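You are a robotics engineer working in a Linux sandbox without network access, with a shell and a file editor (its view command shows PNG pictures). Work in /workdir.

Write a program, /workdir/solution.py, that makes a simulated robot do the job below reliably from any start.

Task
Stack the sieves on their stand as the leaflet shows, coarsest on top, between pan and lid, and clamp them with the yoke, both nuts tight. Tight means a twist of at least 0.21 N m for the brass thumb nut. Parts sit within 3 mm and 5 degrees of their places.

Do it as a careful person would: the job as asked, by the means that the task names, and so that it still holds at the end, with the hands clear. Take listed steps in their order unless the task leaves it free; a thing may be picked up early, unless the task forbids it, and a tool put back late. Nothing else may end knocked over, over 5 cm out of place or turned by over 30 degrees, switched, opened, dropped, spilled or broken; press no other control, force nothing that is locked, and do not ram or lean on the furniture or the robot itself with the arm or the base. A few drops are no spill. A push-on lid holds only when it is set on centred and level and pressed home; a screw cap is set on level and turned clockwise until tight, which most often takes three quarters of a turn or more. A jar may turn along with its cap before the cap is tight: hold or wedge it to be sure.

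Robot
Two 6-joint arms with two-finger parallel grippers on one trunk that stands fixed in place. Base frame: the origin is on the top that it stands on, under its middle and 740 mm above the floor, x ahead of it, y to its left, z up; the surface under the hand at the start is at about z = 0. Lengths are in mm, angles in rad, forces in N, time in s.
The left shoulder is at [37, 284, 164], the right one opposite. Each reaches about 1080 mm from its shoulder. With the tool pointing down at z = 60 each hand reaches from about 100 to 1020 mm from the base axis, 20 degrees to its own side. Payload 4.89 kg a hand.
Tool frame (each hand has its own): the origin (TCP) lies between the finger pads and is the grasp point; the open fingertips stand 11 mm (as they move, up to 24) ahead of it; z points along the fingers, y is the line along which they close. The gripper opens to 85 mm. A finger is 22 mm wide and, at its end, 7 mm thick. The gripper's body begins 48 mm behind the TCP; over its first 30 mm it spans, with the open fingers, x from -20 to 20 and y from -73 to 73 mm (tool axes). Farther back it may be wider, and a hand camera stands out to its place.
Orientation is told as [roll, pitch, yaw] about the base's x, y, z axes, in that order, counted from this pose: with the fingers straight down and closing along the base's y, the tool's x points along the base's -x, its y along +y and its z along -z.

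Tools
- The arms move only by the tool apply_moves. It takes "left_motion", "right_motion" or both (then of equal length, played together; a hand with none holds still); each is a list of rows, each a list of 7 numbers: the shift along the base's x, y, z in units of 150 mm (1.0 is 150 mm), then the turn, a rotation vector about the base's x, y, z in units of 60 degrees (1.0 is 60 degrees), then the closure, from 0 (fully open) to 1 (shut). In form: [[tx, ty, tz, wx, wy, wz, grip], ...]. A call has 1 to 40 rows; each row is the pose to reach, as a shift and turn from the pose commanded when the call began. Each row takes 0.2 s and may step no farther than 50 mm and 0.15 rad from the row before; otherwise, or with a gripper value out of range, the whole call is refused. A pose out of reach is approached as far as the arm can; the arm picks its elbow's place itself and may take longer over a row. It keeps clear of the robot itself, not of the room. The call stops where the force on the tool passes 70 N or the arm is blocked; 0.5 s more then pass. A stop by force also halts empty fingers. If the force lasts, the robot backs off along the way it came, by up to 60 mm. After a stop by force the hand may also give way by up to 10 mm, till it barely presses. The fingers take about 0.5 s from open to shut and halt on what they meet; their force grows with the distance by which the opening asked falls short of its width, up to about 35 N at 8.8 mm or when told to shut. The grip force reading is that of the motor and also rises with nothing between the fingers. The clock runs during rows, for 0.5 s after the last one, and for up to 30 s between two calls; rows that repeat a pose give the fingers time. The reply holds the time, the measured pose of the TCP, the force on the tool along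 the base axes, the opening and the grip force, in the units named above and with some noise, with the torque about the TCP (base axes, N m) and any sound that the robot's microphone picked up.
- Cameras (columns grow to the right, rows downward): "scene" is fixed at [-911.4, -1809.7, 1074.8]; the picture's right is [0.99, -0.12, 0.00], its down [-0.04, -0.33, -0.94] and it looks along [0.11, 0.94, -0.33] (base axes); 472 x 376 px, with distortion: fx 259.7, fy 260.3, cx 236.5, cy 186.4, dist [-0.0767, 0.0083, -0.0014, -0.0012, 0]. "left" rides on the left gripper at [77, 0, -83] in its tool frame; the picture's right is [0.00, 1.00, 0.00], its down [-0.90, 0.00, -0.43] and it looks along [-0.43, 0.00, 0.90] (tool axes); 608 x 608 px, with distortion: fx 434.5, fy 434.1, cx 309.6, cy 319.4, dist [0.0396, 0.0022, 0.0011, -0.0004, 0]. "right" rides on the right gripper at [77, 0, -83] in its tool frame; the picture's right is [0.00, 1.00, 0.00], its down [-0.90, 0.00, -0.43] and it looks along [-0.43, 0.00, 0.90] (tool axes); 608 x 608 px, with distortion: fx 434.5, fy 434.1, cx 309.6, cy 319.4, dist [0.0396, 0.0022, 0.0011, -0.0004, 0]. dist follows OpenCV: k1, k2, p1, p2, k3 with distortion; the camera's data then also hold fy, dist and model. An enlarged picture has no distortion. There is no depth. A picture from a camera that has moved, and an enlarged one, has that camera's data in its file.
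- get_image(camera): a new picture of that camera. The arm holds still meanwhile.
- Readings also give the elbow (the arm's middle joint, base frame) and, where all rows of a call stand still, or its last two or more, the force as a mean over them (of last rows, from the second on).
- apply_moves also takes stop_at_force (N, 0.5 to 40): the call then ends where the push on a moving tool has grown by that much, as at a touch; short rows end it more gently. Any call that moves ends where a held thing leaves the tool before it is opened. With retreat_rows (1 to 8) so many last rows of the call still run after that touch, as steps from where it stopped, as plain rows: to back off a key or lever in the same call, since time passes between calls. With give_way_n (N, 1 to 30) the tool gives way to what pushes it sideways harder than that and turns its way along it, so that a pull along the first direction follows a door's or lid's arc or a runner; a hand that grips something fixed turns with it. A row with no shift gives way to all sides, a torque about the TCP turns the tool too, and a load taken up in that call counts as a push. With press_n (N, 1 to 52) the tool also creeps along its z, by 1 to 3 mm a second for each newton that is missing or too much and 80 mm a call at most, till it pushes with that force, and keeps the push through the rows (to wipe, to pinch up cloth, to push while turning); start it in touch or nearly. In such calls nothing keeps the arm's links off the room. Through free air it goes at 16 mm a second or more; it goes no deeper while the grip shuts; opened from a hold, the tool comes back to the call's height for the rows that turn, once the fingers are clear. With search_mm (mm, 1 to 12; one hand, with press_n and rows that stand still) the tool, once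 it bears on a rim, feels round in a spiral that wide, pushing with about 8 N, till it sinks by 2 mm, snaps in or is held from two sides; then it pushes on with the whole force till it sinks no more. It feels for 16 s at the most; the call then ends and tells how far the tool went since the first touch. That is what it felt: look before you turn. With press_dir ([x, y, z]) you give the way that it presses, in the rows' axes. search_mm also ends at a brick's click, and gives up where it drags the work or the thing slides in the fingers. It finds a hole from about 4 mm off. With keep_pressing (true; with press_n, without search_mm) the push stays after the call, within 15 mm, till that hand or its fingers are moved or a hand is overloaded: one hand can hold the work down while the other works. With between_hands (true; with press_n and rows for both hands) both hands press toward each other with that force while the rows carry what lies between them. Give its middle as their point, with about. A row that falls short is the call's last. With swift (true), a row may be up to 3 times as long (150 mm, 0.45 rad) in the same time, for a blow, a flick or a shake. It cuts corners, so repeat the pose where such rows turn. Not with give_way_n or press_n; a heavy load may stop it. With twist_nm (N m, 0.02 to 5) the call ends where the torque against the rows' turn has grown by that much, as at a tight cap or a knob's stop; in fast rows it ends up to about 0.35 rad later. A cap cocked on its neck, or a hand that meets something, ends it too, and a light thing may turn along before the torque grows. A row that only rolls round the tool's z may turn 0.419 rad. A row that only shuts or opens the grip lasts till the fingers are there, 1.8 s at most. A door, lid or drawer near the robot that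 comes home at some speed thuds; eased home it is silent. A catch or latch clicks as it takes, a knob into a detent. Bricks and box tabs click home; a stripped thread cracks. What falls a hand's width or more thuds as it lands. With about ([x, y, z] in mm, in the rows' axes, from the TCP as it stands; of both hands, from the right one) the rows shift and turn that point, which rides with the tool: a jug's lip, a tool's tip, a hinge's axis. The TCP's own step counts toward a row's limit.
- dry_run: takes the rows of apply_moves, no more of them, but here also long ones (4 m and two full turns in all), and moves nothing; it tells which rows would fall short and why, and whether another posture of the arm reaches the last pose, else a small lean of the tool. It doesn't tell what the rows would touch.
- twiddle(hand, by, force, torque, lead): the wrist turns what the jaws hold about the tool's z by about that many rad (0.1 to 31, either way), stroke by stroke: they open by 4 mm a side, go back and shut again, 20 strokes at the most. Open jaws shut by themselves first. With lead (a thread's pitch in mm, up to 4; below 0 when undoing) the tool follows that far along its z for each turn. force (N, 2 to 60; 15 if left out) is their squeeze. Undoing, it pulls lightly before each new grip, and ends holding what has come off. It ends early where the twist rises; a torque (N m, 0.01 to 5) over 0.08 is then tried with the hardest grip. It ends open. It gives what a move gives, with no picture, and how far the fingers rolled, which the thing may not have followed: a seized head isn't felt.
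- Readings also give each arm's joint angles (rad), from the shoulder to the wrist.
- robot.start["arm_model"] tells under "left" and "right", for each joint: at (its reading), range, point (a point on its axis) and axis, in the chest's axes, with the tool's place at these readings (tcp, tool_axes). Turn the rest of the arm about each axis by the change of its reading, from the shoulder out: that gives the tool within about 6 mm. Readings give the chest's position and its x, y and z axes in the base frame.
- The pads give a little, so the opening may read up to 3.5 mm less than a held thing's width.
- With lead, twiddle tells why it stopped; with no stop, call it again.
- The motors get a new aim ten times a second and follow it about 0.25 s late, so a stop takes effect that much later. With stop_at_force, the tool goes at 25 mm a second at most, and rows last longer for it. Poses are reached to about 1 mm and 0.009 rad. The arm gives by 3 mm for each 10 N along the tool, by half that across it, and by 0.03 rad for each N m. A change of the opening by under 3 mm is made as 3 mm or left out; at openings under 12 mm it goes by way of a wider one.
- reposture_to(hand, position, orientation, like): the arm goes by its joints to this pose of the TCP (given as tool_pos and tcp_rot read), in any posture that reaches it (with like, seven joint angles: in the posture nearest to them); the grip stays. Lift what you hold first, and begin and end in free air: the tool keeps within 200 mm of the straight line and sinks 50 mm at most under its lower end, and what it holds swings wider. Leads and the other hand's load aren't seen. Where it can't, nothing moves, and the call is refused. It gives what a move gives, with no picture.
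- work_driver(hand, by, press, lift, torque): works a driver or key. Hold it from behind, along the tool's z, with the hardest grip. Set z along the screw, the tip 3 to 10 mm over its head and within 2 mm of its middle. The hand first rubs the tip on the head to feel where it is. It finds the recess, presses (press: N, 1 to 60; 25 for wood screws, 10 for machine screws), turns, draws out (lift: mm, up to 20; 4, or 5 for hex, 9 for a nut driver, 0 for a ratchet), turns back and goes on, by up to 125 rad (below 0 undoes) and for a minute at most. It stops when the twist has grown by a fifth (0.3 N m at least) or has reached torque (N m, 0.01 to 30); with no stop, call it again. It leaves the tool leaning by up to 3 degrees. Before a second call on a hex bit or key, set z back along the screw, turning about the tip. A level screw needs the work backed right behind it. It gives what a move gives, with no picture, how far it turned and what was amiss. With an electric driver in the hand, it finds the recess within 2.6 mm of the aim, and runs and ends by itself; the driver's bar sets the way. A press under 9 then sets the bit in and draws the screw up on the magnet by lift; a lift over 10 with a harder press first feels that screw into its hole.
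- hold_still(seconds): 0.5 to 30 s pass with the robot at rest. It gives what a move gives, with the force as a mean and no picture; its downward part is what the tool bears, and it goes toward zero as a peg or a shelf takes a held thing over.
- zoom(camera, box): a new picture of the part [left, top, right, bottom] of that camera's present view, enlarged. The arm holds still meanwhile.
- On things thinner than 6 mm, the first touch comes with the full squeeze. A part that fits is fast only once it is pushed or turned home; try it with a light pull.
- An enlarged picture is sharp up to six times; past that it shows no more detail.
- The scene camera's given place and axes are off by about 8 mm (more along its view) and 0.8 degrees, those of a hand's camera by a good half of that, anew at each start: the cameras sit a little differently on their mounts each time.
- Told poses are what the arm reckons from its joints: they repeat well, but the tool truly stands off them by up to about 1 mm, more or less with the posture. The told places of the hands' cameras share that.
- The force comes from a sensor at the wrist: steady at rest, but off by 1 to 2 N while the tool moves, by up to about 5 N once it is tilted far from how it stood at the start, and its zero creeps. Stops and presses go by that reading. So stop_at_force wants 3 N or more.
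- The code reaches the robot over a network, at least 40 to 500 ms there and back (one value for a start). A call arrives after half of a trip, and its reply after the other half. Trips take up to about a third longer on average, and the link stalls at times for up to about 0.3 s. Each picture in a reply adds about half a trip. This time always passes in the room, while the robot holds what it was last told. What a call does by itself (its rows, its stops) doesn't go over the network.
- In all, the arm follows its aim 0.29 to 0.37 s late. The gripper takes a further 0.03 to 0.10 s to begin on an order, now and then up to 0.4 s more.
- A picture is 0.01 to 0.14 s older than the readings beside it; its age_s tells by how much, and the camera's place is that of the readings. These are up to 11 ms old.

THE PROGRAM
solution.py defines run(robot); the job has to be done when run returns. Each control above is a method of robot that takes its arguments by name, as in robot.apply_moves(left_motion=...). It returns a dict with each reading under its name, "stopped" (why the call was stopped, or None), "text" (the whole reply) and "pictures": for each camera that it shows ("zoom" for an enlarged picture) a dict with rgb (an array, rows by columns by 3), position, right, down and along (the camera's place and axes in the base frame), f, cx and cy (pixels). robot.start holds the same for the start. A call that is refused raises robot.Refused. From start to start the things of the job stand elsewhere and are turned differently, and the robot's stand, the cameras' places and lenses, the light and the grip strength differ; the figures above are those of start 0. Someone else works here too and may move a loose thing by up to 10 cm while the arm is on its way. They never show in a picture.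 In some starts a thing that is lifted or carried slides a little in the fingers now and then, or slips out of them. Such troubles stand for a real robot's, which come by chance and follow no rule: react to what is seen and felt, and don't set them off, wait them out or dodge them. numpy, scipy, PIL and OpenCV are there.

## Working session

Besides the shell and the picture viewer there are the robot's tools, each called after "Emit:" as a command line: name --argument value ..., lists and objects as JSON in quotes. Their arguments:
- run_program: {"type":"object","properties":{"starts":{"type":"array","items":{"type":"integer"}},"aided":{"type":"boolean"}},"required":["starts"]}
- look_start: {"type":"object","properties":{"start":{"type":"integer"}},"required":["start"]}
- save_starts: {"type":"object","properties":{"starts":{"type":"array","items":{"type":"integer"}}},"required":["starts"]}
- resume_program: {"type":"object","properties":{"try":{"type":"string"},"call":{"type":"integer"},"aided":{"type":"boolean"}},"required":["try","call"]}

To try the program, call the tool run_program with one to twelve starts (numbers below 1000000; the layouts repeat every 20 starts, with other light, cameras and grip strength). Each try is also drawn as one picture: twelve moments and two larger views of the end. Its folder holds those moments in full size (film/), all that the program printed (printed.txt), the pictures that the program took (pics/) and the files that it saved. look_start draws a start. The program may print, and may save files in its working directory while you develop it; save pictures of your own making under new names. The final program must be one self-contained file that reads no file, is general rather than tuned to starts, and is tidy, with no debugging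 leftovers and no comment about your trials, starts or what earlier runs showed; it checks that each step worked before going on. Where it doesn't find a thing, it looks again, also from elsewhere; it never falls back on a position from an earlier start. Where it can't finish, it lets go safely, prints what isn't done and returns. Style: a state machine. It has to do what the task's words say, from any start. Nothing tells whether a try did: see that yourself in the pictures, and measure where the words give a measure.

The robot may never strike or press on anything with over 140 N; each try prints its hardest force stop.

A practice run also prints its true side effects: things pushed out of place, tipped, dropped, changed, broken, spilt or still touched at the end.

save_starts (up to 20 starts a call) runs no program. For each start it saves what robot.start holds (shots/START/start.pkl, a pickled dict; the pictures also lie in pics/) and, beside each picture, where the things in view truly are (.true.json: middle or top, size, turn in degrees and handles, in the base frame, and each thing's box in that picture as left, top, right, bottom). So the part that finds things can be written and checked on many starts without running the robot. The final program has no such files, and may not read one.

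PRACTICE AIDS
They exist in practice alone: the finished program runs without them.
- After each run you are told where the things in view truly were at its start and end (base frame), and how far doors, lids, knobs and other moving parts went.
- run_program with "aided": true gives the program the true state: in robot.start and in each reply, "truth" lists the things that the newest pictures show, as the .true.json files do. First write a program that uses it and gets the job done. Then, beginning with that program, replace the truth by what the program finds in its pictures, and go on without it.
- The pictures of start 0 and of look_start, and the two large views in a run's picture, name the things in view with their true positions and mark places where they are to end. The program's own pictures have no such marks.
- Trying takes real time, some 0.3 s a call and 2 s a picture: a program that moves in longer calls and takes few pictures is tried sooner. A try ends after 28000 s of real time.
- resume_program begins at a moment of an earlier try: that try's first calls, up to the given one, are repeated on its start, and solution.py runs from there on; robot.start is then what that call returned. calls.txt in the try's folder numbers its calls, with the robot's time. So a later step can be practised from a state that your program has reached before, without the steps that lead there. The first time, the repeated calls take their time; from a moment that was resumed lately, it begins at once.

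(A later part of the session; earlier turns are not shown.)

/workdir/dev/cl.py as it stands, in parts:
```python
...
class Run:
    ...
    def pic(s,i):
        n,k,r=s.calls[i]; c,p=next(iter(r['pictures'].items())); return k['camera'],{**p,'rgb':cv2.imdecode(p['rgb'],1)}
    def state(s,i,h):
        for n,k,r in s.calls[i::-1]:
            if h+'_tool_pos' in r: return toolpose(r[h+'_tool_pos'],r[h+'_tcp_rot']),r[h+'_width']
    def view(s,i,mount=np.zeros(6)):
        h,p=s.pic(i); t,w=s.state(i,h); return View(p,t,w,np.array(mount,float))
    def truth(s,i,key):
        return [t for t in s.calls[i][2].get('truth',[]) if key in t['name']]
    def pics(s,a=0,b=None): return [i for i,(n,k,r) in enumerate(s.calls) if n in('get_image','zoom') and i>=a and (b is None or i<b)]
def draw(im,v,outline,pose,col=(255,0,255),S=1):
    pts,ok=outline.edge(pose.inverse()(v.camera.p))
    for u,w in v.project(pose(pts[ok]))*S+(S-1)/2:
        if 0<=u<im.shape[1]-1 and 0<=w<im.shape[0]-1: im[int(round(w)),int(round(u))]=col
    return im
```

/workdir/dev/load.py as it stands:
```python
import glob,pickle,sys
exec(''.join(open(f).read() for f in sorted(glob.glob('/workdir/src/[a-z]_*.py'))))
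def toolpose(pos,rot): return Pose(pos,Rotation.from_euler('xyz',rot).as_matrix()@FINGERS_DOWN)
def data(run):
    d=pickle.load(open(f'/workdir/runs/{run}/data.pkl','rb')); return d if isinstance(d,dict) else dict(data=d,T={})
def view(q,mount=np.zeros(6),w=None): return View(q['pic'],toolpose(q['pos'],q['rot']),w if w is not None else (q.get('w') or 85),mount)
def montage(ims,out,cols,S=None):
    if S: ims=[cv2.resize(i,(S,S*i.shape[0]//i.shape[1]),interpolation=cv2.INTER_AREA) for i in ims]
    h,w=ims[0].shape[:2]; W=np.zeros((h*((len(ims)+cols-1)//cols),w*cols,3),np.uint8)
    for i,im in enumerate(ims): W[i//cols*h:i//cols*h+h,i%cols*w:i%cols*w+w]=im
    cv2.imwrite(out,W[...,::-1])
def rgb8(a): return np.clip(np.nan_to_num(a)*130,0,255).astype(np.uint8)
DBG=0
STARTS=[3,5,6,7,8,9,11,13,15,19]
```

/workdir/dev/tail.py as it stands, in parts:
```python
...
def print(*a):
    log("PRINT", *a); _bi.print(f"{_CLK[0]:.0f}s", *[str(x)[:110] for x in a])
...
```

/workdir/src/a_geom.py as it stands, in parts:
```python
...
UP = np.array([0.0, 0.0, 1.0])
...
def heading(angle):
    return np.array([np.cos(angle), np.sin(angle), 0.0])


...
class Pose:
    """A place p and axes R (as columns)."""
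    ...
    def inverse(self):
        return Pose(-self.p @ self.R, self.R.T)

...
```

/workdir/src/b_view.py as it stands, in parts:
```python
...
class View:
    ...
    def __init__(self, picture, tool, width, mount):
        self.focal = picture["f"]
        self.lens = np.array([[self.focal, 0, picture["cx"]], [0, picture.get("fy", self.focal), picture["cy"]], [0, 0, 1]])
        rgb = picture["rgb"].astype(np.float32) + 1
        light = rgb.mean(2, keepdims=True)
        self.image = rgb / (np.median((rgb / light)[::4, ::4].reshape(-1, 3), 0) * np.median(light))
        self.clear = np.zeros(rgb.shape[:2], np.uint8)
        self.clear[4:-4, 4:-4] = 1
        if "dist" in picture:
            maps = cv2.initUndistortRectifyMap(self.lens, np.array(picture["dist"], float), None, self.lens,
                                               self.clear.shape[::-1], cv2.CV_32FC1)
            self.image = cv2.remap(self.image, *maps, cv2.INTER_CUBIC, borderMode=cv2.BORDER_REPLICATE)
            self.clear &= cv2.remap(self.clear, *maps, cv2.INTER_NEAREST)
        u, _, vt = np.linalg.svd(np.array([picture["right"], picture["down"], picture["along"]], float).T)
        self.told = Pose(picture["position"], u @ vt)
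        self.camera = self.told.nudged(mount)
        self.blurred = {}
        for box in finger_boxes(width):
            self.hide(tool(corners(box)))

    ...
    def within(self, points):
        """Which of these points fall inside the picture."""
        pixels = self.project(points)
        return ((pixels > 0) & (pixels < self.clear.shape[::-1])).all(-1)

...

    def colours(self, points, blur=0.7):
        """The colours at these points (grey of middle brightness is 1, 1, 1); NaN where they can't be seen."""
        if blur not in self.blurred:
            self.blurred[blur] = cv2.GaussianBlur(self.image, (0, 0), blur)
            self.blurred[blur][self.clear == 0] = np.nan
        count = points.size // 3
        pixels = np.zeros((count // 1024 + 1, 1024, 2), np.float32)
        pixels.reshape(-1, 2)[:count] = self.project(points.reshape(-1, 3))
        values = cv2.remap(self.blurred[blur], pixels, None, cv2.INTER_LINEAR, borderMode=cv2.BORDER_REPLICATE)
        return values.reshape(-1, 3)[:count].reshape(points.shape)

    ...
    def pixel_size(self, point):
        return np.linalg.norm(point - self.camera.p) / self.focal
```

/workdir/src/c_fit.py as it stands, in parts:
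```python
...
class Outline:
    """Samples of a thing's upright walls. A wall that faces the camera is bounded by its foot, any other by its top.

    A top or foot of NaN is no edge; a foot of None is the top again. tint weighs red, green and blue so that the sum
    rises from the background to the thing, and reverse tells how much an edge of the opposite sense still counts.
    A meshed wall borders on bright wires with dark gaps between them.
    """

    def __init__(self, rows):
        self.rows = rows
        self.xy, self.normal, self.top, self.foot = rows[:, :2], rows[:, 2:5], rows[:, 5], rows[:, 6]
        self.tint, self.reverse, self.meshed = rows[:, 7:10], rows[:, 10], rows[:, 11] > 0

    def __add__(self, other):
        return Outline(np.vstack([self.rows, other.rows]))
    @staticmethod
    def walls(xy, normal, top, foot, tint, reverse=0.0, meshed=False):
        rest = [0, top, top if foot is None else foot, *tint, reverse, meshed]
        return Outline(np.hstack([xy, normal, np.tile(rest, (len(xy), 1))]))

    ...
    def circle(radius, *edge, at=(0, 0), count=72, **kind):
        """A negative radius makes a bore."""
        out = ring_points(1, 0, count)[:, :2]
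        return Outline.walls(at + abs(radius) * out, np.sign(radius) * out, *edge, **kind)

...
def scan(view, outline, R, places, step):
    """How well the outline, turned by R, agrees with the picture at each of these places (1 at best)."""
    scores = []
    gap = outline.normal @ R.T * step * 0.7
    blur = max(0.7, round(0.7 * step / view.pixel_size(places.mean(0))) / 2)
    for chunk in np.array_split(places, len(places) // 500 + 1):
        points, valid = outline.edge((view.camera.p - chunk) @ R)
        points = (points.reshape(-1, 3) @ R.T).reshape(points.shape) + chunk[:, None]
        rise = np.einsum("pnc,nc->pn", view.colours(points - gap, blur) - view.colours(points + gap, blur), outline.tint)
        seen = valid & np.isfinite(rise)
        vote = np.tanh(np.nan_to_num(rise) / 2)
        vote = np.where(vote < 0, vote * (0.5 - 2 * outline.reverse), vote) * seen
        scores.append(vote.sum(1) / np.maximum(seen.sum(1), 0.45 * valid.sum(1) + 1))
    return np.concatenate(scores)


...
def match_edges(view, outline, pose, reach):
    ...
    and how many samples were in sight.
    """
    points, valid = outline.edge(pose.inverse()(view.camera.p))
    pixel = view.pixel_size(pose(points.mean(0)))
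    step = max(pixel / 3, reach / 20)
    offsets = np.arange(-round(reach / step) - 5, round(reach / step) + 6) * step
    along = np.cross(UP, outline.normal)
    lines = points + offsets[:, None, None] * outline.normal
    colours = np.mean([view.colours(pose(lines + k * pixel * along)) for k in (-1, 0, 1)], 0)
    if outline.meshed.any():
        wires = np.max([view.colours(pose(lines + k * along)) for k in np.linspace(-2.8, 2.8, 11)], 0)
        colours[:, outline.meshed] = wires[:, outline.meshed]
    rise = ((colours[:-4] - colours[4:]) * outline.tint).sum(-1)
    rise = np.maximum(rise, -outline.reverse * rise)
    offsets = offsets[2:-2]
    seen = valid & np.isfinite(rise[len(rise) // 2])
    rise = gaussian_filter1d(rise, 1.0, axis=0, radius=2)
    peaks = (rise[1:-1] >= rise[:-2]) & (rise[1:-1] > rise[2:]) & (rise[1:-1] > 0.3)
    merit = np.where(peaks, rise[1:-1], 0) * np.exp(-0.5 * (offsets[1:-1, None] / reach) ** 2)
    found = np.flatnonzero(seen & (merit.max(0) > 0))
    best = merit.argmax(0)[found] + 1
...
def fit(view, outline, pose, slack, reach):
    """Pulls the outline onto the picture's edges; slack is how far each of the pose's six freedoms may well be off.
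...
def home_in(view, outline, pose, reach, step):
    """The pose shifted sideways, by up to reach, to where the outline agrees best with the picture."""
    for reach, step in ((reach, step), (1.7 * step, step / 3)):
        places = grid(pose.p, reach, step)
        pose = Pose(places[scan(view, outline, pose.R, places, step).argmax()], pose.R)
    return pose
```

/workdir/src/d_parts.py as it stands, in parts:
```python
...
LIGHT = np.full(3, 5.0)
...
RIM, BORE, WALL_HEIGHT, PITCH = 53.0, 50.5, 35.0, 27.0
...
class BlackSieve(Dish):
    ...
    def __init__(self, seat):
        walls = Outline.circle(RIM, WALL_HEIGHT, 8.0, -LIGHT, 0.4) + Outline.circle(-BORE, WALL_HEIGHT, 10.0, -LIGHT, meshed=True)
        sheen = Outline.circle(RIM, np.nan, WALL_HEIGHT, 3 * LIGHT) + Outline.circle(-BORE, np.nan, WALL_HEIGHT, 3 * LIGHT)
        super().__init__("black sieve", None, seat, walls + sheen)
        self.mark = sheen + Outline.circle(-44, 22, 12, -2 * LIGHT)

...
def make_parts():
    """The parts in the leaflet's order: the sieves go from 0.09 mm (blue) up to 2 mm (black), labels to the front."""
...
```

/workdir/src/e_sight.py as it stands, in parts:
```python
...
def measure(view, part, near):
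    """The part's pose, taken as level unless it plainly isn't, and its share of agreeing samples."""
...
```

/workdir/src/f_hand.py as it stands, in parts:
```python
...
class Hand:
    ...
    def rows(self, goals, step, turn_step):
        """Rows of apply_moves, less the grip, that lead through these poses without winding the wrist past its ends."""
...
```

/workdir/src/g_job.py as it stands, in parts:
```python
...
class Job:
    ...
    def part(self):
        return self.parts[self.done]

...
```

View /workdir/pics/m.png

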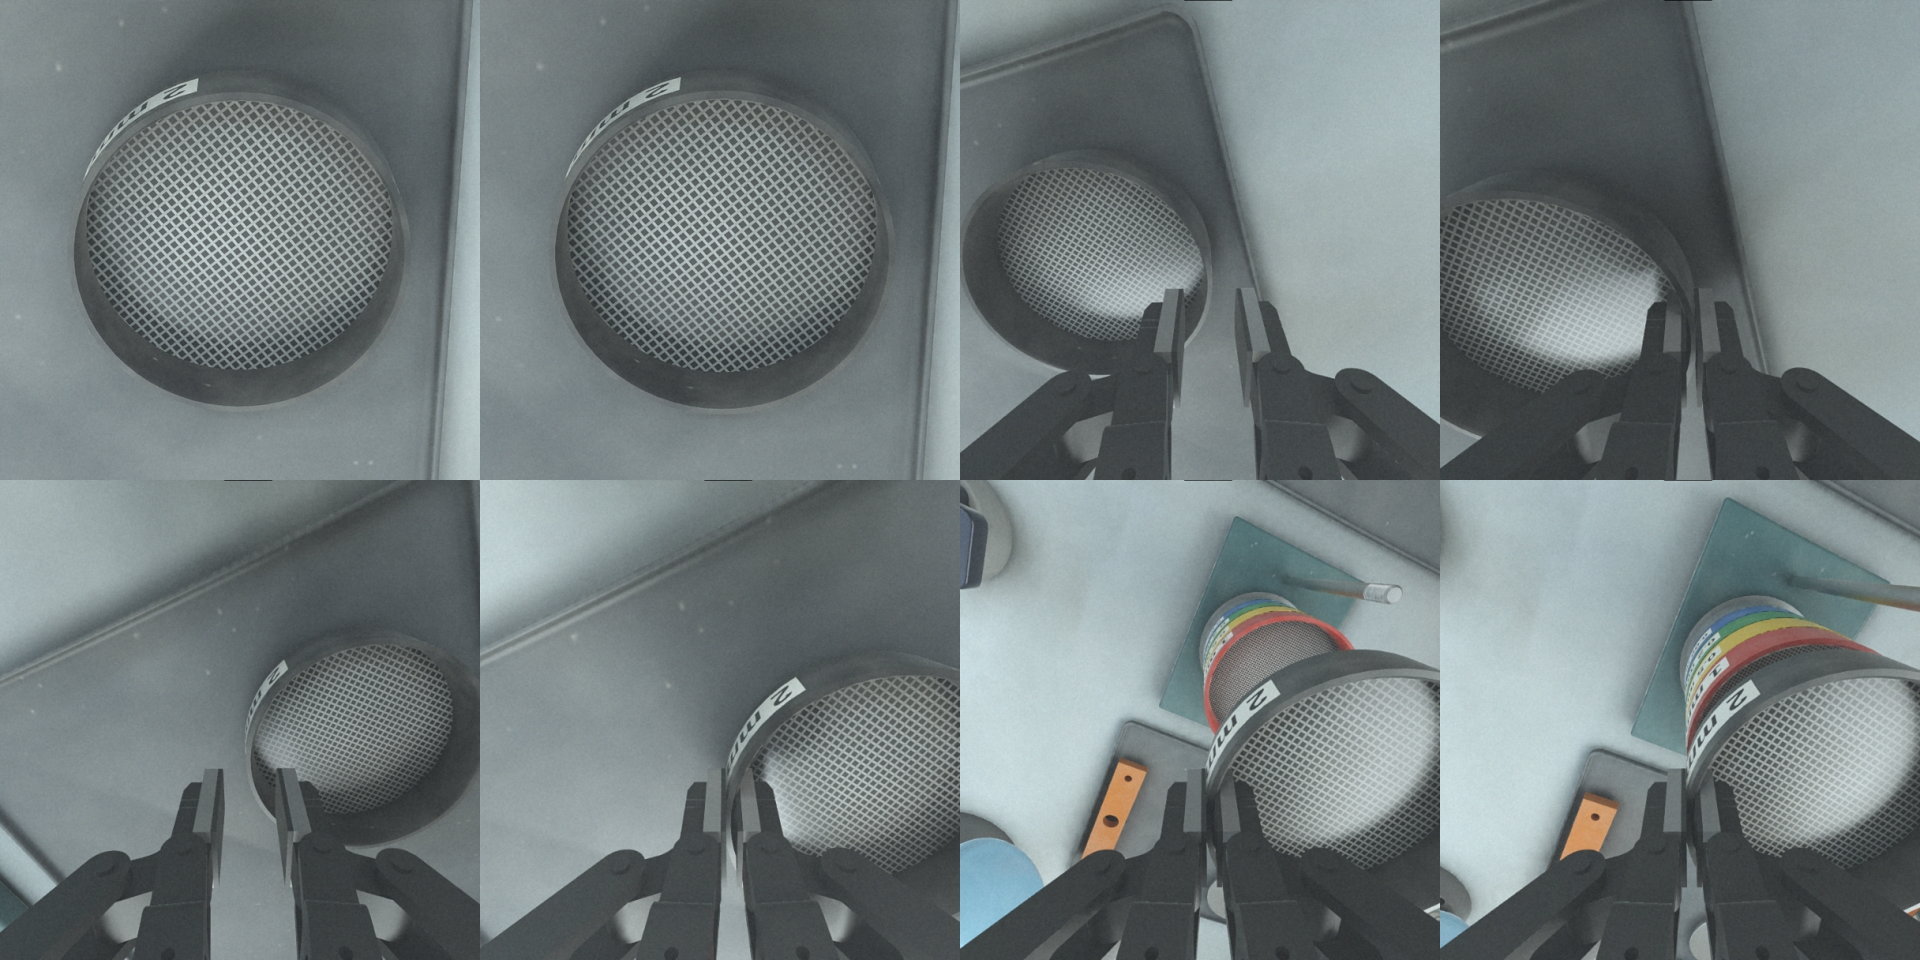

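View /workdir/pics/m2.png

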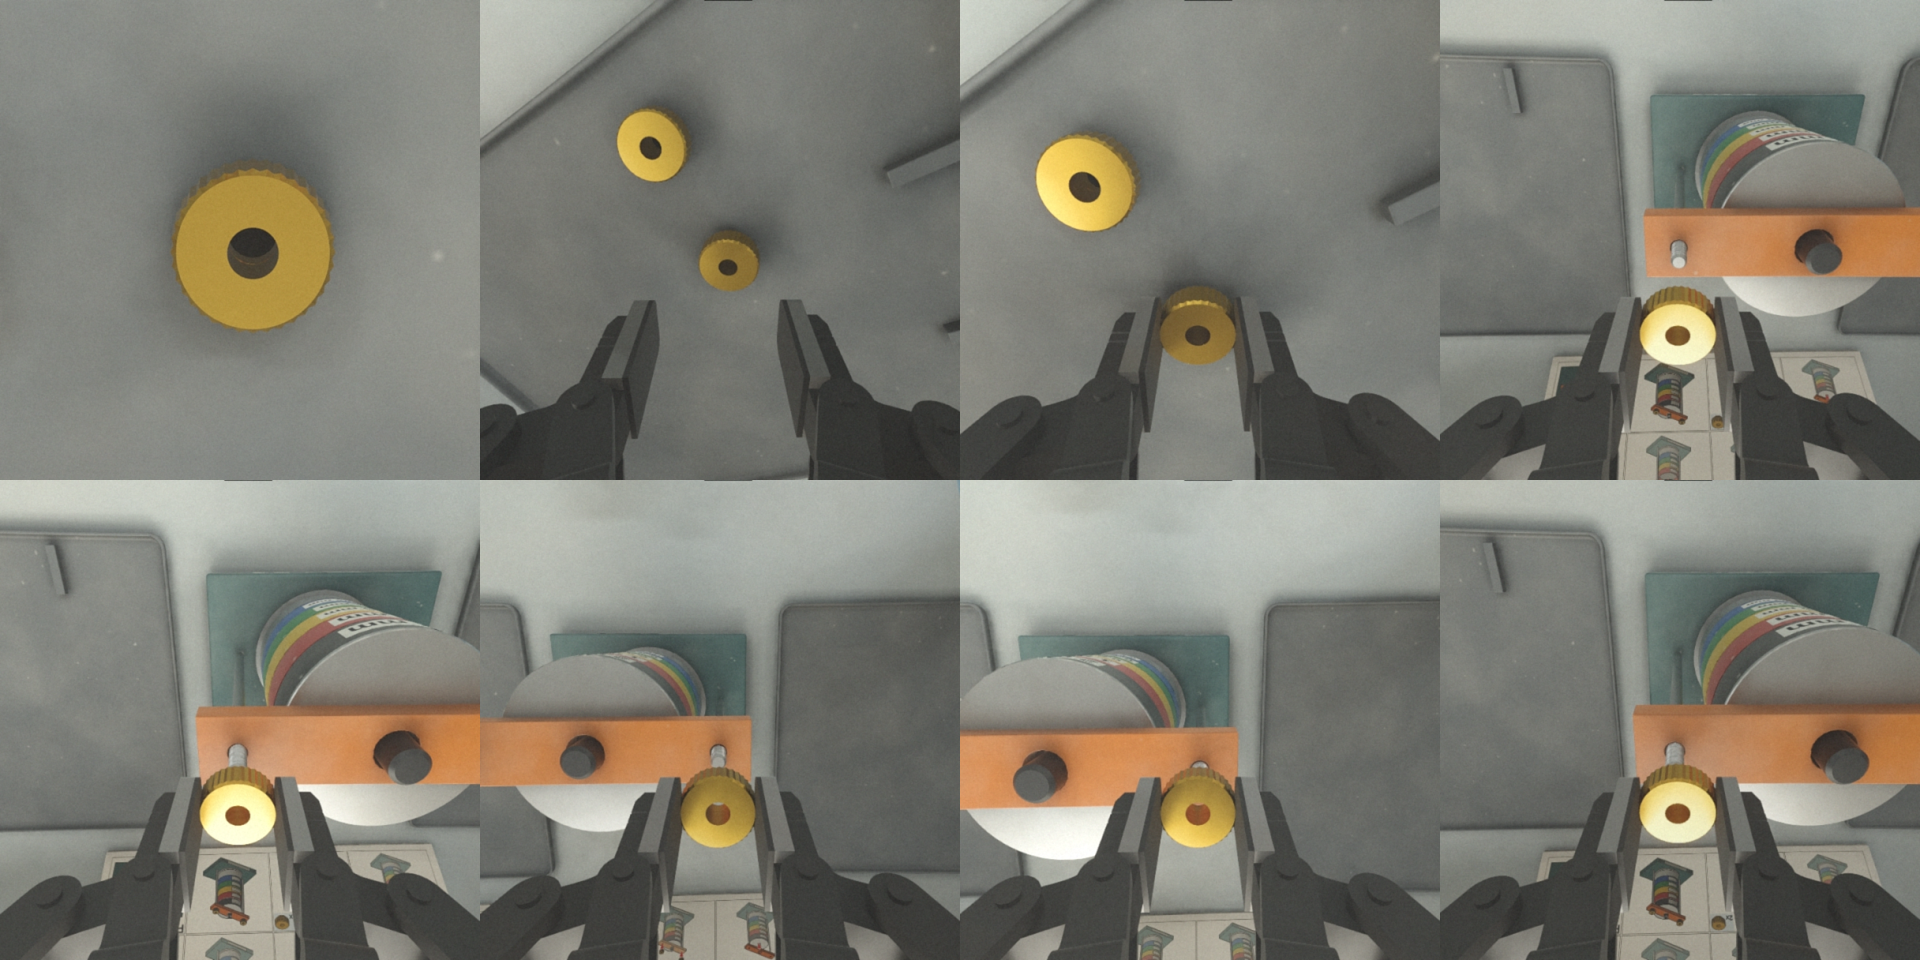

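```bash
cd /workdir && export OMP_NUM_THREADS=1; python3 - <<'EOF'
exec(open('/workdir/dev/cl.py').read())
import json,collections
known=('sieve','pan','yoke','nut','leaflet','tray')
for s in range(20):
    names={}
    for f in glob.glob(f'shots/{s}/pics/*.true.json'):
        d=json.load(open(f))
        for t in (d if isinstance(d,list) else d.get('things',[])):
            if not any(k in t['name'] for k in known): names[t['name']]=(t.get('centre') or t.get('top'),t.get('size'))
    print(s,names)
for r in ('014_start21','014_start22'):
    R=Run(r); names={}
    for n,k,rep in R.calls:
        for t in rep.get('truth',[]) or []:
            if not any(k in t['name'] for k in known): names[t['name']]=(t.get('centre') or t.get('top'),t.get('size'))
    print(r,names)
R=Run('014_start21')
montage([R.pic(i)[1]['rgb'] for i in (444,465,487,509)],'/workdir/pics/m.png',4,480)
EOF
```

```text
0 {}
1 {}
2 {}
3 {}
4 {}
5 {}
6 {}
7 {}
8 {}
9 {}
10 {}
11 {}
12 {}
13 {}
14 {}
15 {}
16 {}
17 {}
18 {}
19 {}
014_start21 {'absorption rack': ([660.0, -425.0, -329.0], [324.0, 100.0, 81.0])}
014_start22 {'clamp bar': ([261.0, -285.0, -354.0], [216.0, 16.0, 10.0])}
```

View /workdir/pics/m.png

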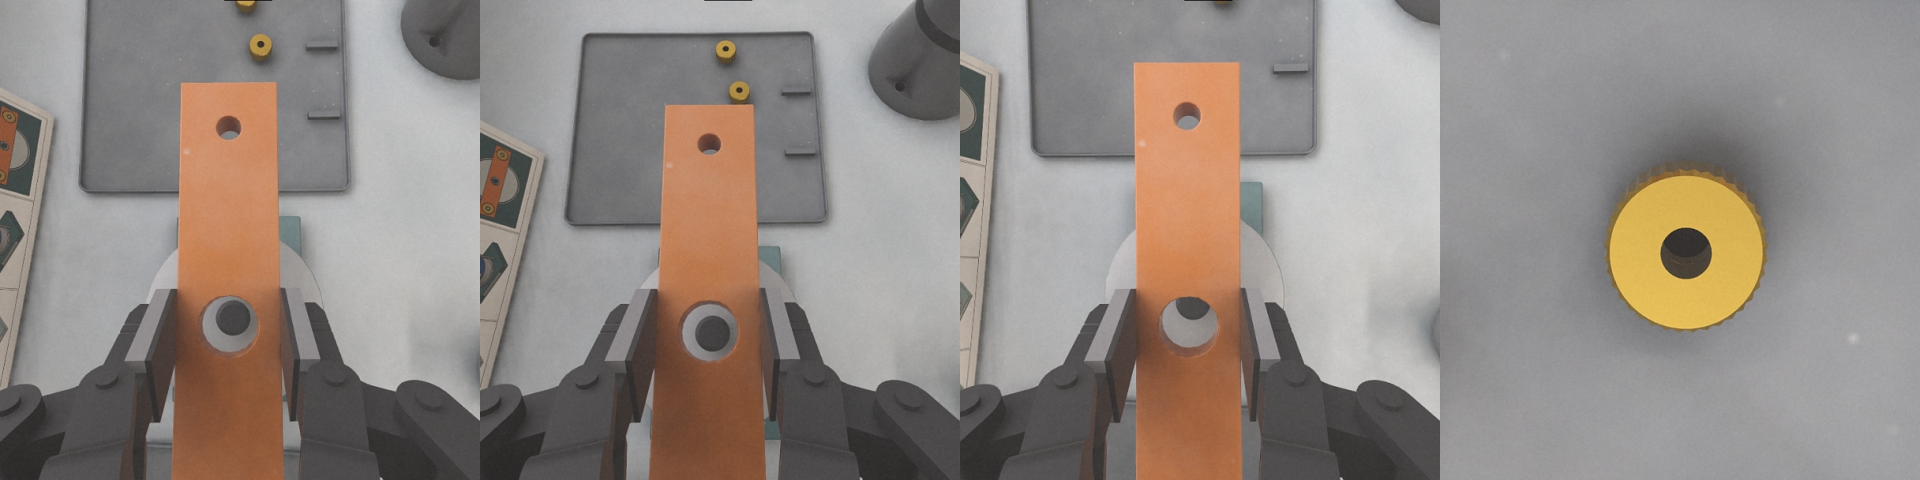

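View /workdir/runs/014_start22/film.png

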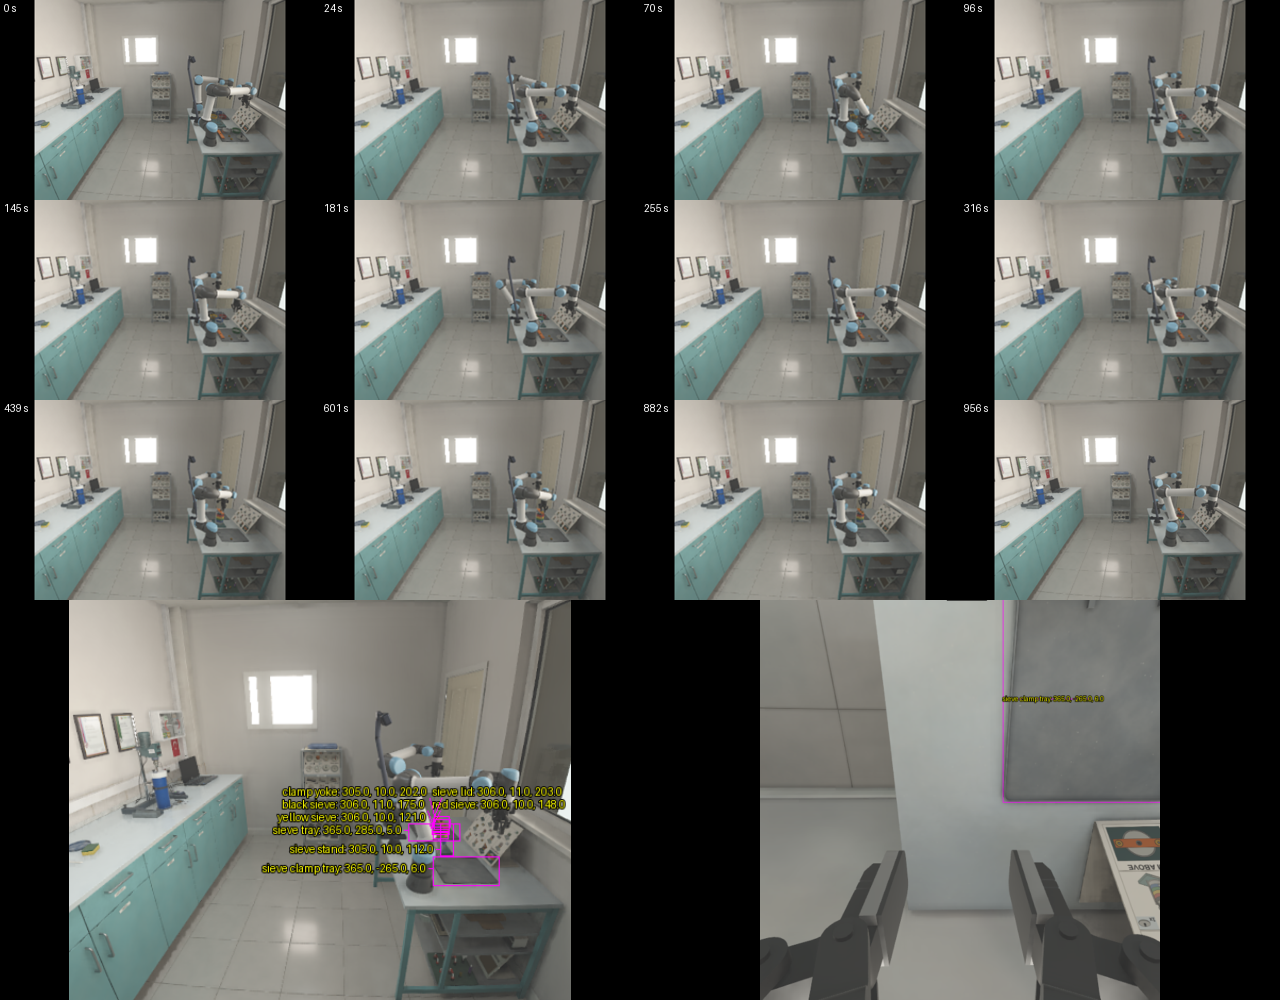

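```bash
cd /workdir && export OMP_NUM_THREADS=1; cat > dev/t12.py <<'EOF'
exec(open('/workdir/dev/cl.py').read())
M={'014_start21':dict(right=[5.4,2.4,6.1,.1e-3,2.7e-3,4.9e-3],left=[-.7,-.5,17.2,-3.8e-3,-3.7e-3,-.9e-3]),
   '014_start22':dict(right=[1.7,-1.2,5.4,-3.3e-3,7.8e-3,1e-3],left=[-2.1,.7,-5.1,-1.4e-3,.4e-3,12.8e-3])}
if __name__=='__main__':
  ims=[]
  for r,i,c in (('014_start21',509,(310,-365,4)),('014_start21',513,(310,-365,4)),('014_start22',349,(325.4,-308,4)),('014_start22',353,(325.4,-308,4)),('014_start22',357,(325.4,-308,4))):
    R=Run(r); v=R.view(i,M[r]['right'])
    hole=Outline.circle(-4.2,16,None,np.array([0,14.,-7]),count=48)
    p=home_in(v,hole,Pose(c),5,1); p,sh=fit(v,hole,p,[3,3,0,0,0,0],1.5)
    rs=np.arange(2,16,0.05); out=[]
    eye=p.inverse()(v.camera.p); a0=np.arctan2(eye[1],eye[0])
    for k in range(8):
        an=a0+k*np.pi/4+np.linspace(-.25,.25,21)
        pts=p(np.array([[r_*heading(a)+16*UP for a in an] for r_ in rs]))
        col=np.nanmean(v.colours(pts),1); g=col[:,1]-0.5*col[:,2]; d=np.gradient(g)
        m=rs<7; out.append((round(rs[m][np.nanargmax(d[m])],2), round(rs[~m][np.nanargmin(np.nan_to_num(d[~m]))],2)))
    print(r,i,np.round(p.p,2),round(v.pixel_size(p.p),3),out)
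    g=np.stack(np.meshgrid(np.linspace(-20,20,400),np.linspace(-20,20,400),[16.]),-1)[:,:,0]
    ims.append(rgb8(v.colours(p(g))*0.8))
  montage(ims,'/workdir/pics/m.png',5,380)
EOF
python3 dev/t12.py 2>&1 | grep -v Warn
```

```text
  col=np.nanmean(v.colours(pts),1); g=col[:,1]-0.5*col[:,2]; d=np.gradient(g)
014_start21 509 [ 309.53 -365.22    4.  ] 0.144 [(np.float64(4.2), np.float64(12.8)), (np.float64(4.25), np.float64(12.9)), (np.float64(4.4), np.float64(13.0)), (np.float64(4.5), np.float64(13.15)), (np.float64(4.55), np.float64(13.2)), (np.float64(4.5), np.float64(13.15)), (np.float64(4.35), np.float64(13.0)), (np.float64(4.25), np.float64(12.9))]
014_start21 513 [ 309.17 -365.51    4.  ] 0.35 [(np.float64(4.3), np.float64(14.15)), (np.float64(4.3), np.float64(12.95)), (np.float64(4.4), np.float64(13.05)), (np.float64(4.4), np.float64(13.0)), (np.float64(4.2), np.float64(13.1)), (np.float64(4.35), np.float64(13.0)), (np.float64(4.3), np.float64(13.0)), (np.float64(4.3), np.float64(12.95))]
014_start22 349 [ 325.74 -307.14    4.  ] 0.143 [(np.float64(4.2), np.float64(12.85)), (np.float64(4.25), np.float64(12.9)), (np.float64(4.4), np.float64(13.05)), (np.float64(4.5), np.float64(13.15)), (np.float64(4.55), np.float64(13.2)), (np.float64(4.45), np.float64(13.15)), (np.float64(4.35), np.float64(13.0)), (np.float64(4.25), np.float64(12.9))]
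014_start22 353 [ 325.85 -307.62    4.  ] 0.387 [(np.float64(4.3), np.float64(14.35)), (np.float64(4.25), np.float64(14.1)), (np.float64(4.25), np.float64(13.1)), (np.float64(4.2), np.float64(13.0)), (np.float64(4.3), np.float64(12.9)), (np.float64(4.35), np.float64(12.95)), (np.float64(4.35), np.float64(12.95)), (np.float64(4.25), np.float64(14.2))]
014_start22 357 [ 324.89 -306.81    4.  ] 0.31 [(np.float64(4.3), np.float64(14.5)), (np.float64(4.35), np.float64(14.3)), (np.float64(4.3), np.float64(12.15)), (np.float64(4.3), np.float64(12.95)), (np.float64(4.3), np.float64(13.2)), (np.float64(4.35), np.float64(12.95)), (np.float64(4.35), np.float64(10.55)), (np.float64(4.3), np.float64(14.4))]
```

View /workdir/pics/m.png

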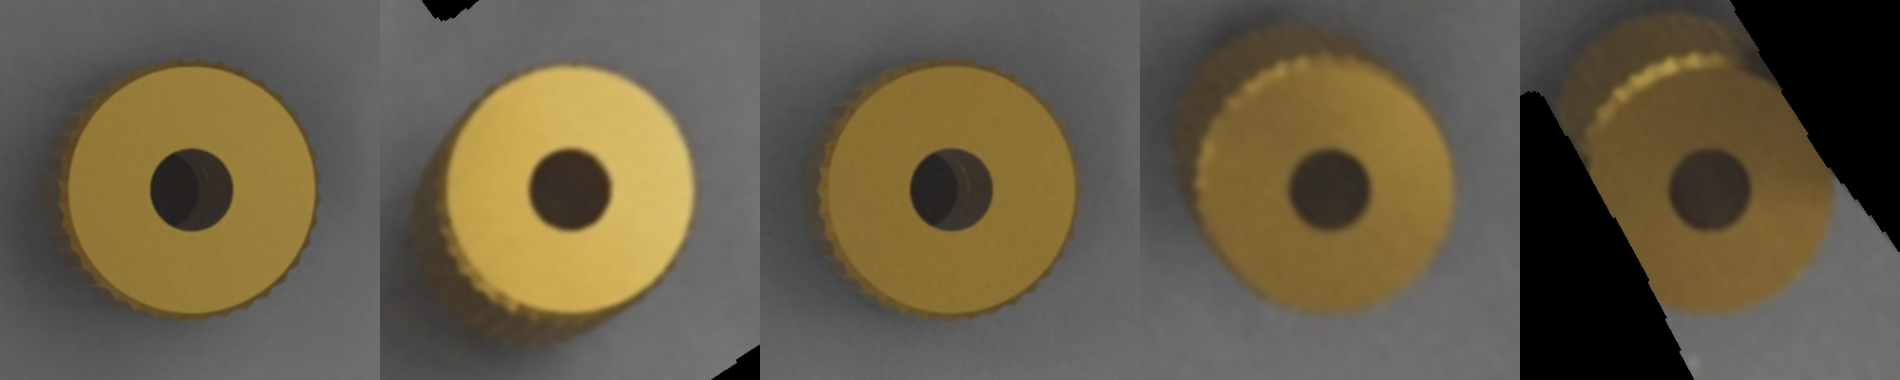

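```bash
cd /workdir && cat dev/t9.py; python3 - <<'EOF'
import re
s=open('src/b_view.py').read()
s=s.replace('''    def colours(self, points, blur=0.7):
        """The colours at these points (grey of middle brightness is 1, 1, 1); NaN where they can't be seen."""
        if blur not in self.blurred:
            self.blurred[blur] = cv2.GaussianBlur(self.image, (0, 0), blur)
            self.blurred[blur][self.clear == 0] = np.nan
''','''    def colours(self, points, blur=0.7, fill=0):
        """The colours at these points (grey of middle brightness is 1, 1, 1); NaN where they can't be seen.

        Dark gaps of up to fill pixels in radius, as between the wires of a mesh, are closed first.
        """
        if (blur, fill) not in self.filtered:
            disc = cv2.getStructuringElement(cv2.MORPH_ELLIPSE, (2 * fill + 1, 2 * fill + 1))
            image = cv2.GaussianBlur(cv2.morphologyEx(self.image, cv2.MORPH_CLOSE, disc), (0, 0), blur)
            image[self.clear == 0] = np.nan
            self.filtered[blur, fill] = image
''').replace("self.blurred[blur], pixels","self.filtered[blur, fill], pixels").replace("self.blurred","self.filtered")
open('src/b_view.py','w').write(s)
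s=open('src/c_fit.py').read()
s=s.replace("    A meshed wall borders on bright wires with dark gaps between them.\n","    gap is the width of the dark openings in a mesh that the outline borders on.\n")
s=s.replace("self.tint, self.reverse, self.meshed = rows[:, 7:10], rows[:, 10], rows[:, 11] > 0","self.tint, self.reverse, self.gap = rows[:, 7:10], rows[:, 10], rows[:, 11].max()")
s=s.replace("reverse=0.0, meshed=False","reverse=0.0, gap=0.0").replace("reverse, meshed]","reverse, gap]")
s=s.replace('''    gap = outline.normal @ R.T * step * 0.7
    blur = max(0.7, round(0.7 * step / view.pixel_size(places.mean(0))) / 2)
''','''    out = outline.normal @ R.T * step * 0.7
    pixel = view.pixel_size(places.mean(0))
    filters = max(0.7, round(0.7 * step / pixel) / 2), round(outline.gap / 2 / pixel)
''').replace("view.colours(points - gap, blur) - view.colours(points + gap, blur), outline.tint)","view.colours(points - out, *filters) - view.colours(points + out, *filters), outline.tint)")
s=s.replace('''    colours = np.mean([view.colours(pose(lines + k * pixel * along)) for k in (-1, 0, 1)], 0)
    if outline.meshed.any():
        wires = np.max([view.colours(pose(lines + k * along)) for k in np.linspace(-2.8, 2.8, 11)], 0)
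        colours[:, outline.meshed] = wires[:, outline.meshed]
''','''    fill = round(outline.gap / 2 / pixel)
    colours = np.mean([view.colours(pose(lines + k * pixel * along), fill=fill) for k in (-1, 0, 1)], 0)
''')
open('src/c_fit.py','w').write(s)
s=open('src/d_parts.py').read()
s=s.replace("meshed=True","gap=4.5")
open('src/d_parts.py','w').write(s)
EOF
export OMP_NUM_THREADS=1; cat > dev/t13.py <<'EOF'
exec(open('/workdir/dev/t12.py').read().split("if __name__")[0])
R=Run('014_start22'); part=make_parts()[5]; ims=[]
for i,c in ((198,(297.6,352.7,4)),(202,(297.6,352.7,4)),(221,(301.5,349.8,4)),(252,(308.6,347.7,4))):
    v=R.view(i,M[R.name]['left']); near=Pose(np.array(c)+[3,-3,0])
    p,sh=measure(v,part,home_in(v,part.outline,near,8,2)); print(i,np.round(p.p-c,1),np.degrees(p.tilt).round(1),round(sh,2))
    fill=round(part.outline.gap/2/v.pixel_size(p.p)); v.colours(p.p[None],0.7,fill)
    ims.append(draw(rgb8(v.filtered[0.7,fill]),v,part.outline,p))
montage(ims,'/workdir/pics/m.png',3)
EOF
python3 dev/t13.py
```

```text
exec(open('/workdir/dev/load.py').read())
import time
CAL=pickle.load(open('dev/cal.pkl','rb')); parts=make_parts()[:9]
for s in STARTS:
    D=data(f'013_start{s}'); out=[]; t0=time.time()
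    for q in D['data']:
        if (s,q['hand']) not in CAL or not (q['tag']=='survey' or q['tag'].startswith('label')): continue
        e,p,y=CAL[s,q['hand']]; v=view(q,e)
        if q['tag']=='survey':
            st=sight_stand(view(q)); out.append('stand '+('none' if st is None else f"{np.linalg.norm(st.p-p):.0f}/{np.degrees(wrap(st.yaw-y-np.pi)):.1f}"))
            for P in parts:
                po=sight_part(v,P,*WORK_AREA,P.rest); ts=[t for n,t in D['T'].items() if P.name.replace('first ','') in n]
                own=(ts[0]['centre'][1]>p[1])==(q['hand']=='left')
                d=None if po is None else min(np.linalg.norm(po.p[:2]-t['centre'][:2]) for t in ts)
                if (d is None and own) or (d is not None and (d>3.5 or po.tilt>.01)): out.append(f"{P.name} {d} {po and po.tilt}")
        else:
            P=[P for P in parts if P.name==q['tag'][6:]][0]; t=D['T'][P.name]; po=sight_part(v,P,np.array(t['centre']),30,4)
            l=po and sight_label(v,po); out.append(f"{P.name[:3]} {l and round(np.degrees(wrap(l.yaw-rad(t['yaw']+270))))}")
    print(s,out,round(time.time()-t0))
198 [ 1.  -0.2 -2.9] 0.0 0.32
202 [ 0.  -0.2 -0.4] 0.0 0.37
221 [ 0.  -0.7  0.3] 0.0 0.35
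252 [ 0.1 -0.4 -0.3] 0.0 0.4
```

View /workdir/pics/m.png

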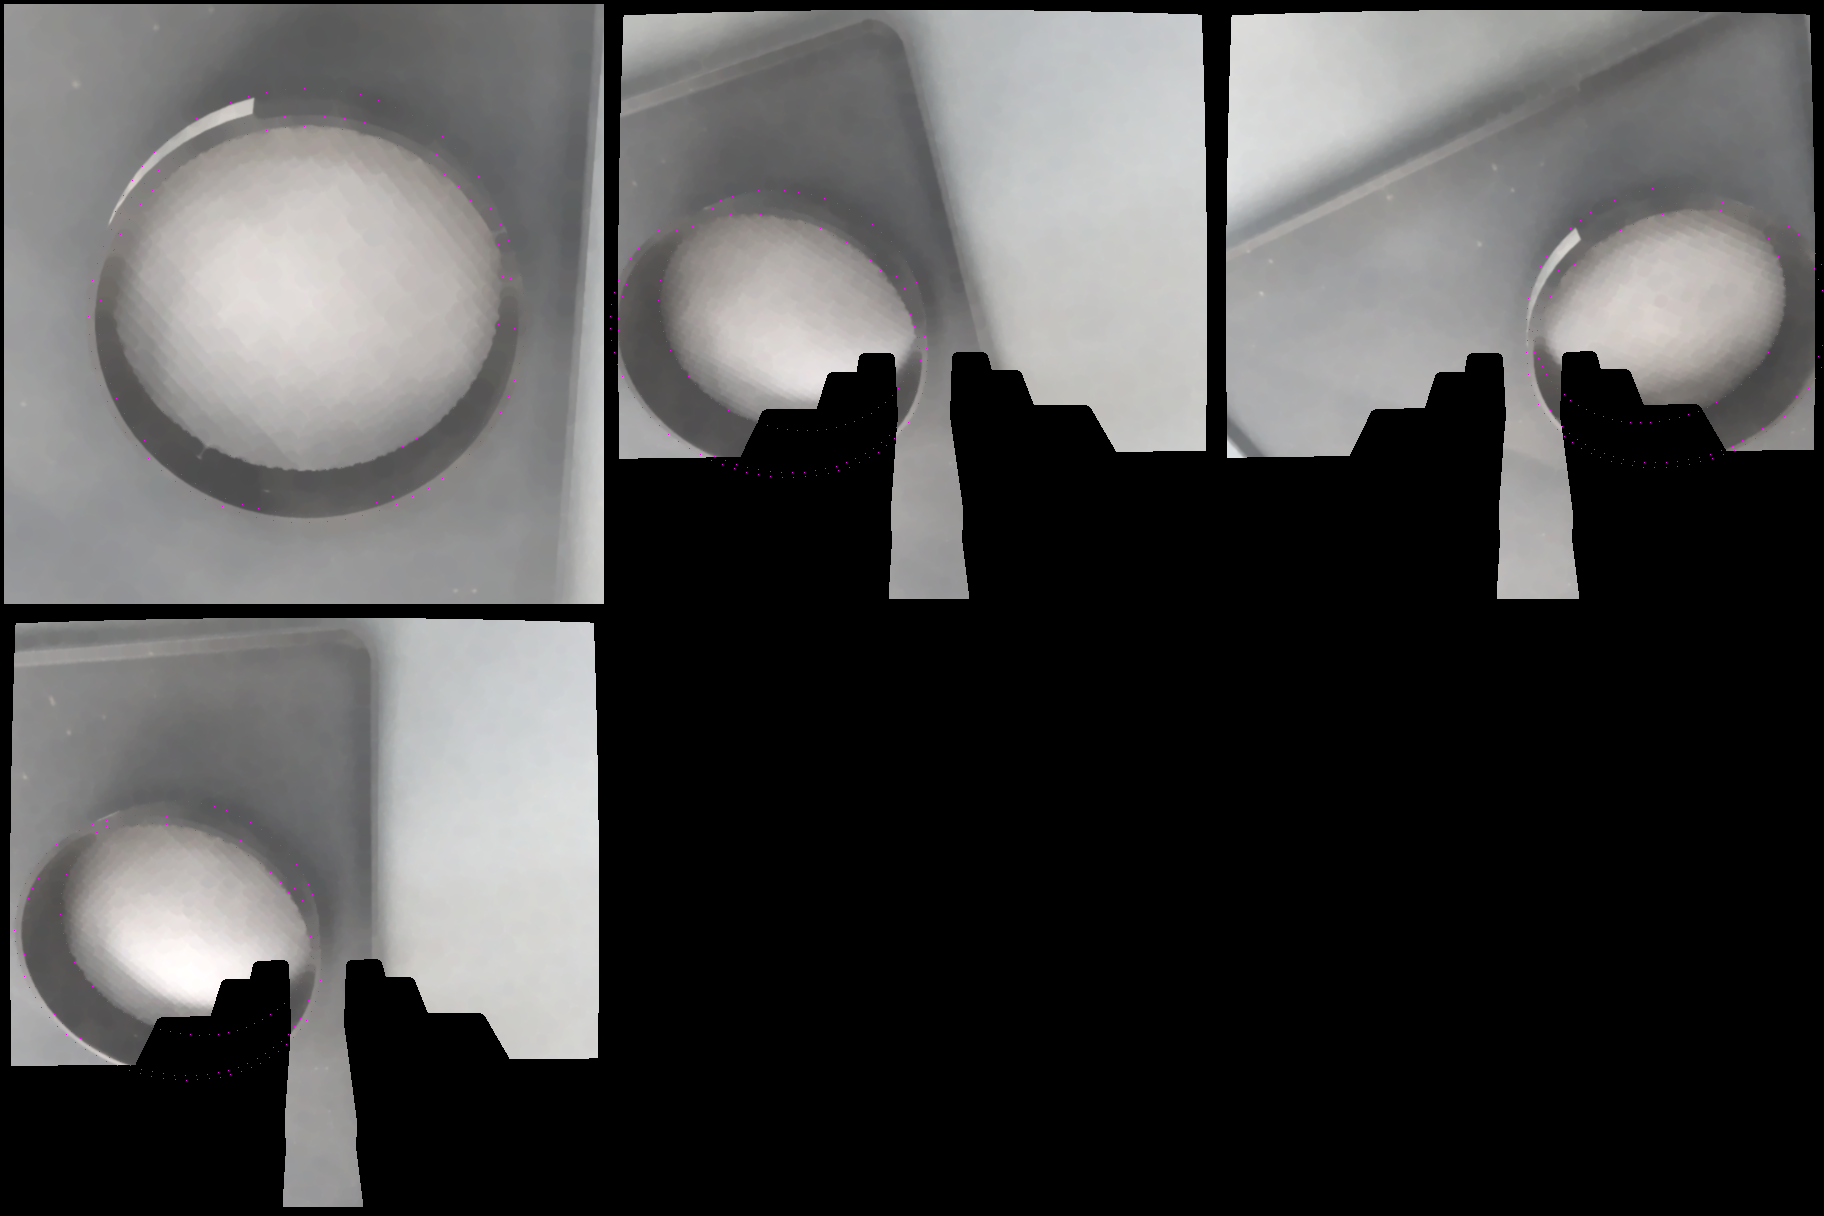

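```bash
cd /workdir && export OMP_NUM_THREADS=1; nproc; cat > dev/t13.py <<'EOF'
exec(open('/workdir/dev/t12.py').read().split("if __name__")[0])
CAL=pickle.load(open('dev/cal.pkl','rb'))
cases=[]
R=Run('014_start22')
for i,c in ((194,(297.6,352.7,4)),(198,(297.6,352.7,4)),(202,(297.6,352.7,4)),(217,(301.5,349.8,4)),(221,(301.5,349.8,4)),(248,(308.6,347.7,4)),(252,(308.6,347.7,4)),(271,(307,8.6,158))):
    cases.append((R.view(i,M[R.name]['left']),c))
R=Run('014_start21')
for i in R.pics(330,420):
    t=R.truth(i,'black')
    if t and R.pic(i)[0]=='left' and R.state(i,'left')[1]>10 and t[0]['tilt']==0:
        v=R.view(i,M[R.name]['left']); c=np.array(t[0]['centre'])-[0,0,17.8]
        if v.within(c+20*UP) and v.pixel_size(c)<.6 and c[2]<10: cases.append((v,c))
for s in STARTS:
    D=data(f'013_start{s}')
    for q in D['data']:
        if (s,q['hand']) in CAL and q['tag']=='label black sieve':
            cases.append((view(q,CAL[s,q['hand']][0]),np.array(D['T']['black sieve']['centre'])-[0,0,18]))
print(len(cases))
part=make_parts()[5]; C=Outline.circle; nan=np.nan
def test(name,o):
    part.outline=o; E=[];S=[]
    for v,c in cases:
        for d in ([3,-3,0],[-2,4,0]):
            p,sh=measure(v,part,home_in(v,o,Pose(np.array(c)+d),8,2)); E.append([*(p.p-c),np.degrees(p.tilt)]); S.append(sh)
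    E=np.array(E); print(name,'mean',E.mean(0).round(2),'sd',E.std(0).round(2),'max',np.abs(E).max(0).round(1),'share',np.min(S).round(2),np.median(S).round(2))
    return E
if __name__=='__main__':
  for rm in (50.5,50.2):
    mesh=C(-rm,35,10,-LIGHT,gap=4.5); inner=C(-BORE,nan,35,3*LIGHT); foot=C(RIM,nan,8,-LIGHT,.4); outer=C(RIM,35,nan,-LIGHT,.4); near=C(RIM,nan,35,3*LIGHT)
    test('mesh',mesh); test('mesh+inner',mesh+inner); test('m+i+foot',mesh+inner+foot);test('m+i+near',mesh+inner+near); test('all',mesh+inner+foot+outer+near)
EOF
python3 dev/t13.py
```

```text
1
21
mesh mean [ 1.    0.26 -2.52  0.  ] sd [0.66 0.93 0.92 0.  ] max [2.5 2.2 3.7 0. ] share 0.48 0.58
mesh+inner mean [ 0.08 -0.44  0.01  0.  ] sd [0.56 0.54 0.46 0.  ] max [1.  1.2 1.  0. ] share 0.37 0.51
m+i+foot mean [ 0.16 -0.26  0.08  0.  ] sd [0.6  0.5  0.47 0.  ] max [1.1 1.  1.  0. ] share 0.29 0.43
m+i+near mean [ 0.26 -0.32 -0.01  0.  ] sd [0.82 0.52 0.66 0.  ] max [2.9 1.2 1.6 0. ] share 0.3 0.47
all mean [ 0.34 -0.05 -0.5   0.  ] sd [0.75 0.55 0.99 0.  ] max [2.9 1.8 3.8 0. ] share 0.28 0.39
mesh mean [ 0.43  0.11 -1.33  0.15] sd [0.91 0.99 1.55 0.67] max [4.6 3.  9.  3.6] share 0.46 0.61
mesh+inner mean [-0.41 -0.37  0.86  0.  ] sd [0.52 0.6  0.59 0.  ] max [1.3 1.9 2.2 0. ] share 0.47 0.6
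m+i+foot mean [-0.3  -0.3   0.74  0.  ] sd [0.53 0.58 0.63 0.  ] max [1.2 1.9 2.2 0. ] share 0.32 0.49
m+i+near mean [-0.13 -0.31  0.46  0.  ] sd [0.57 0.5  0.5  0.  ] max [1.1 1.1 1.3 0. ] share 0.41 0.53
all mean [-0.04 -0.18  0.21  0.  ] sd [0.54 0.47 0.46 0.  ] max [1.1 1.  1.  0. ] share 0.33 0.43
```

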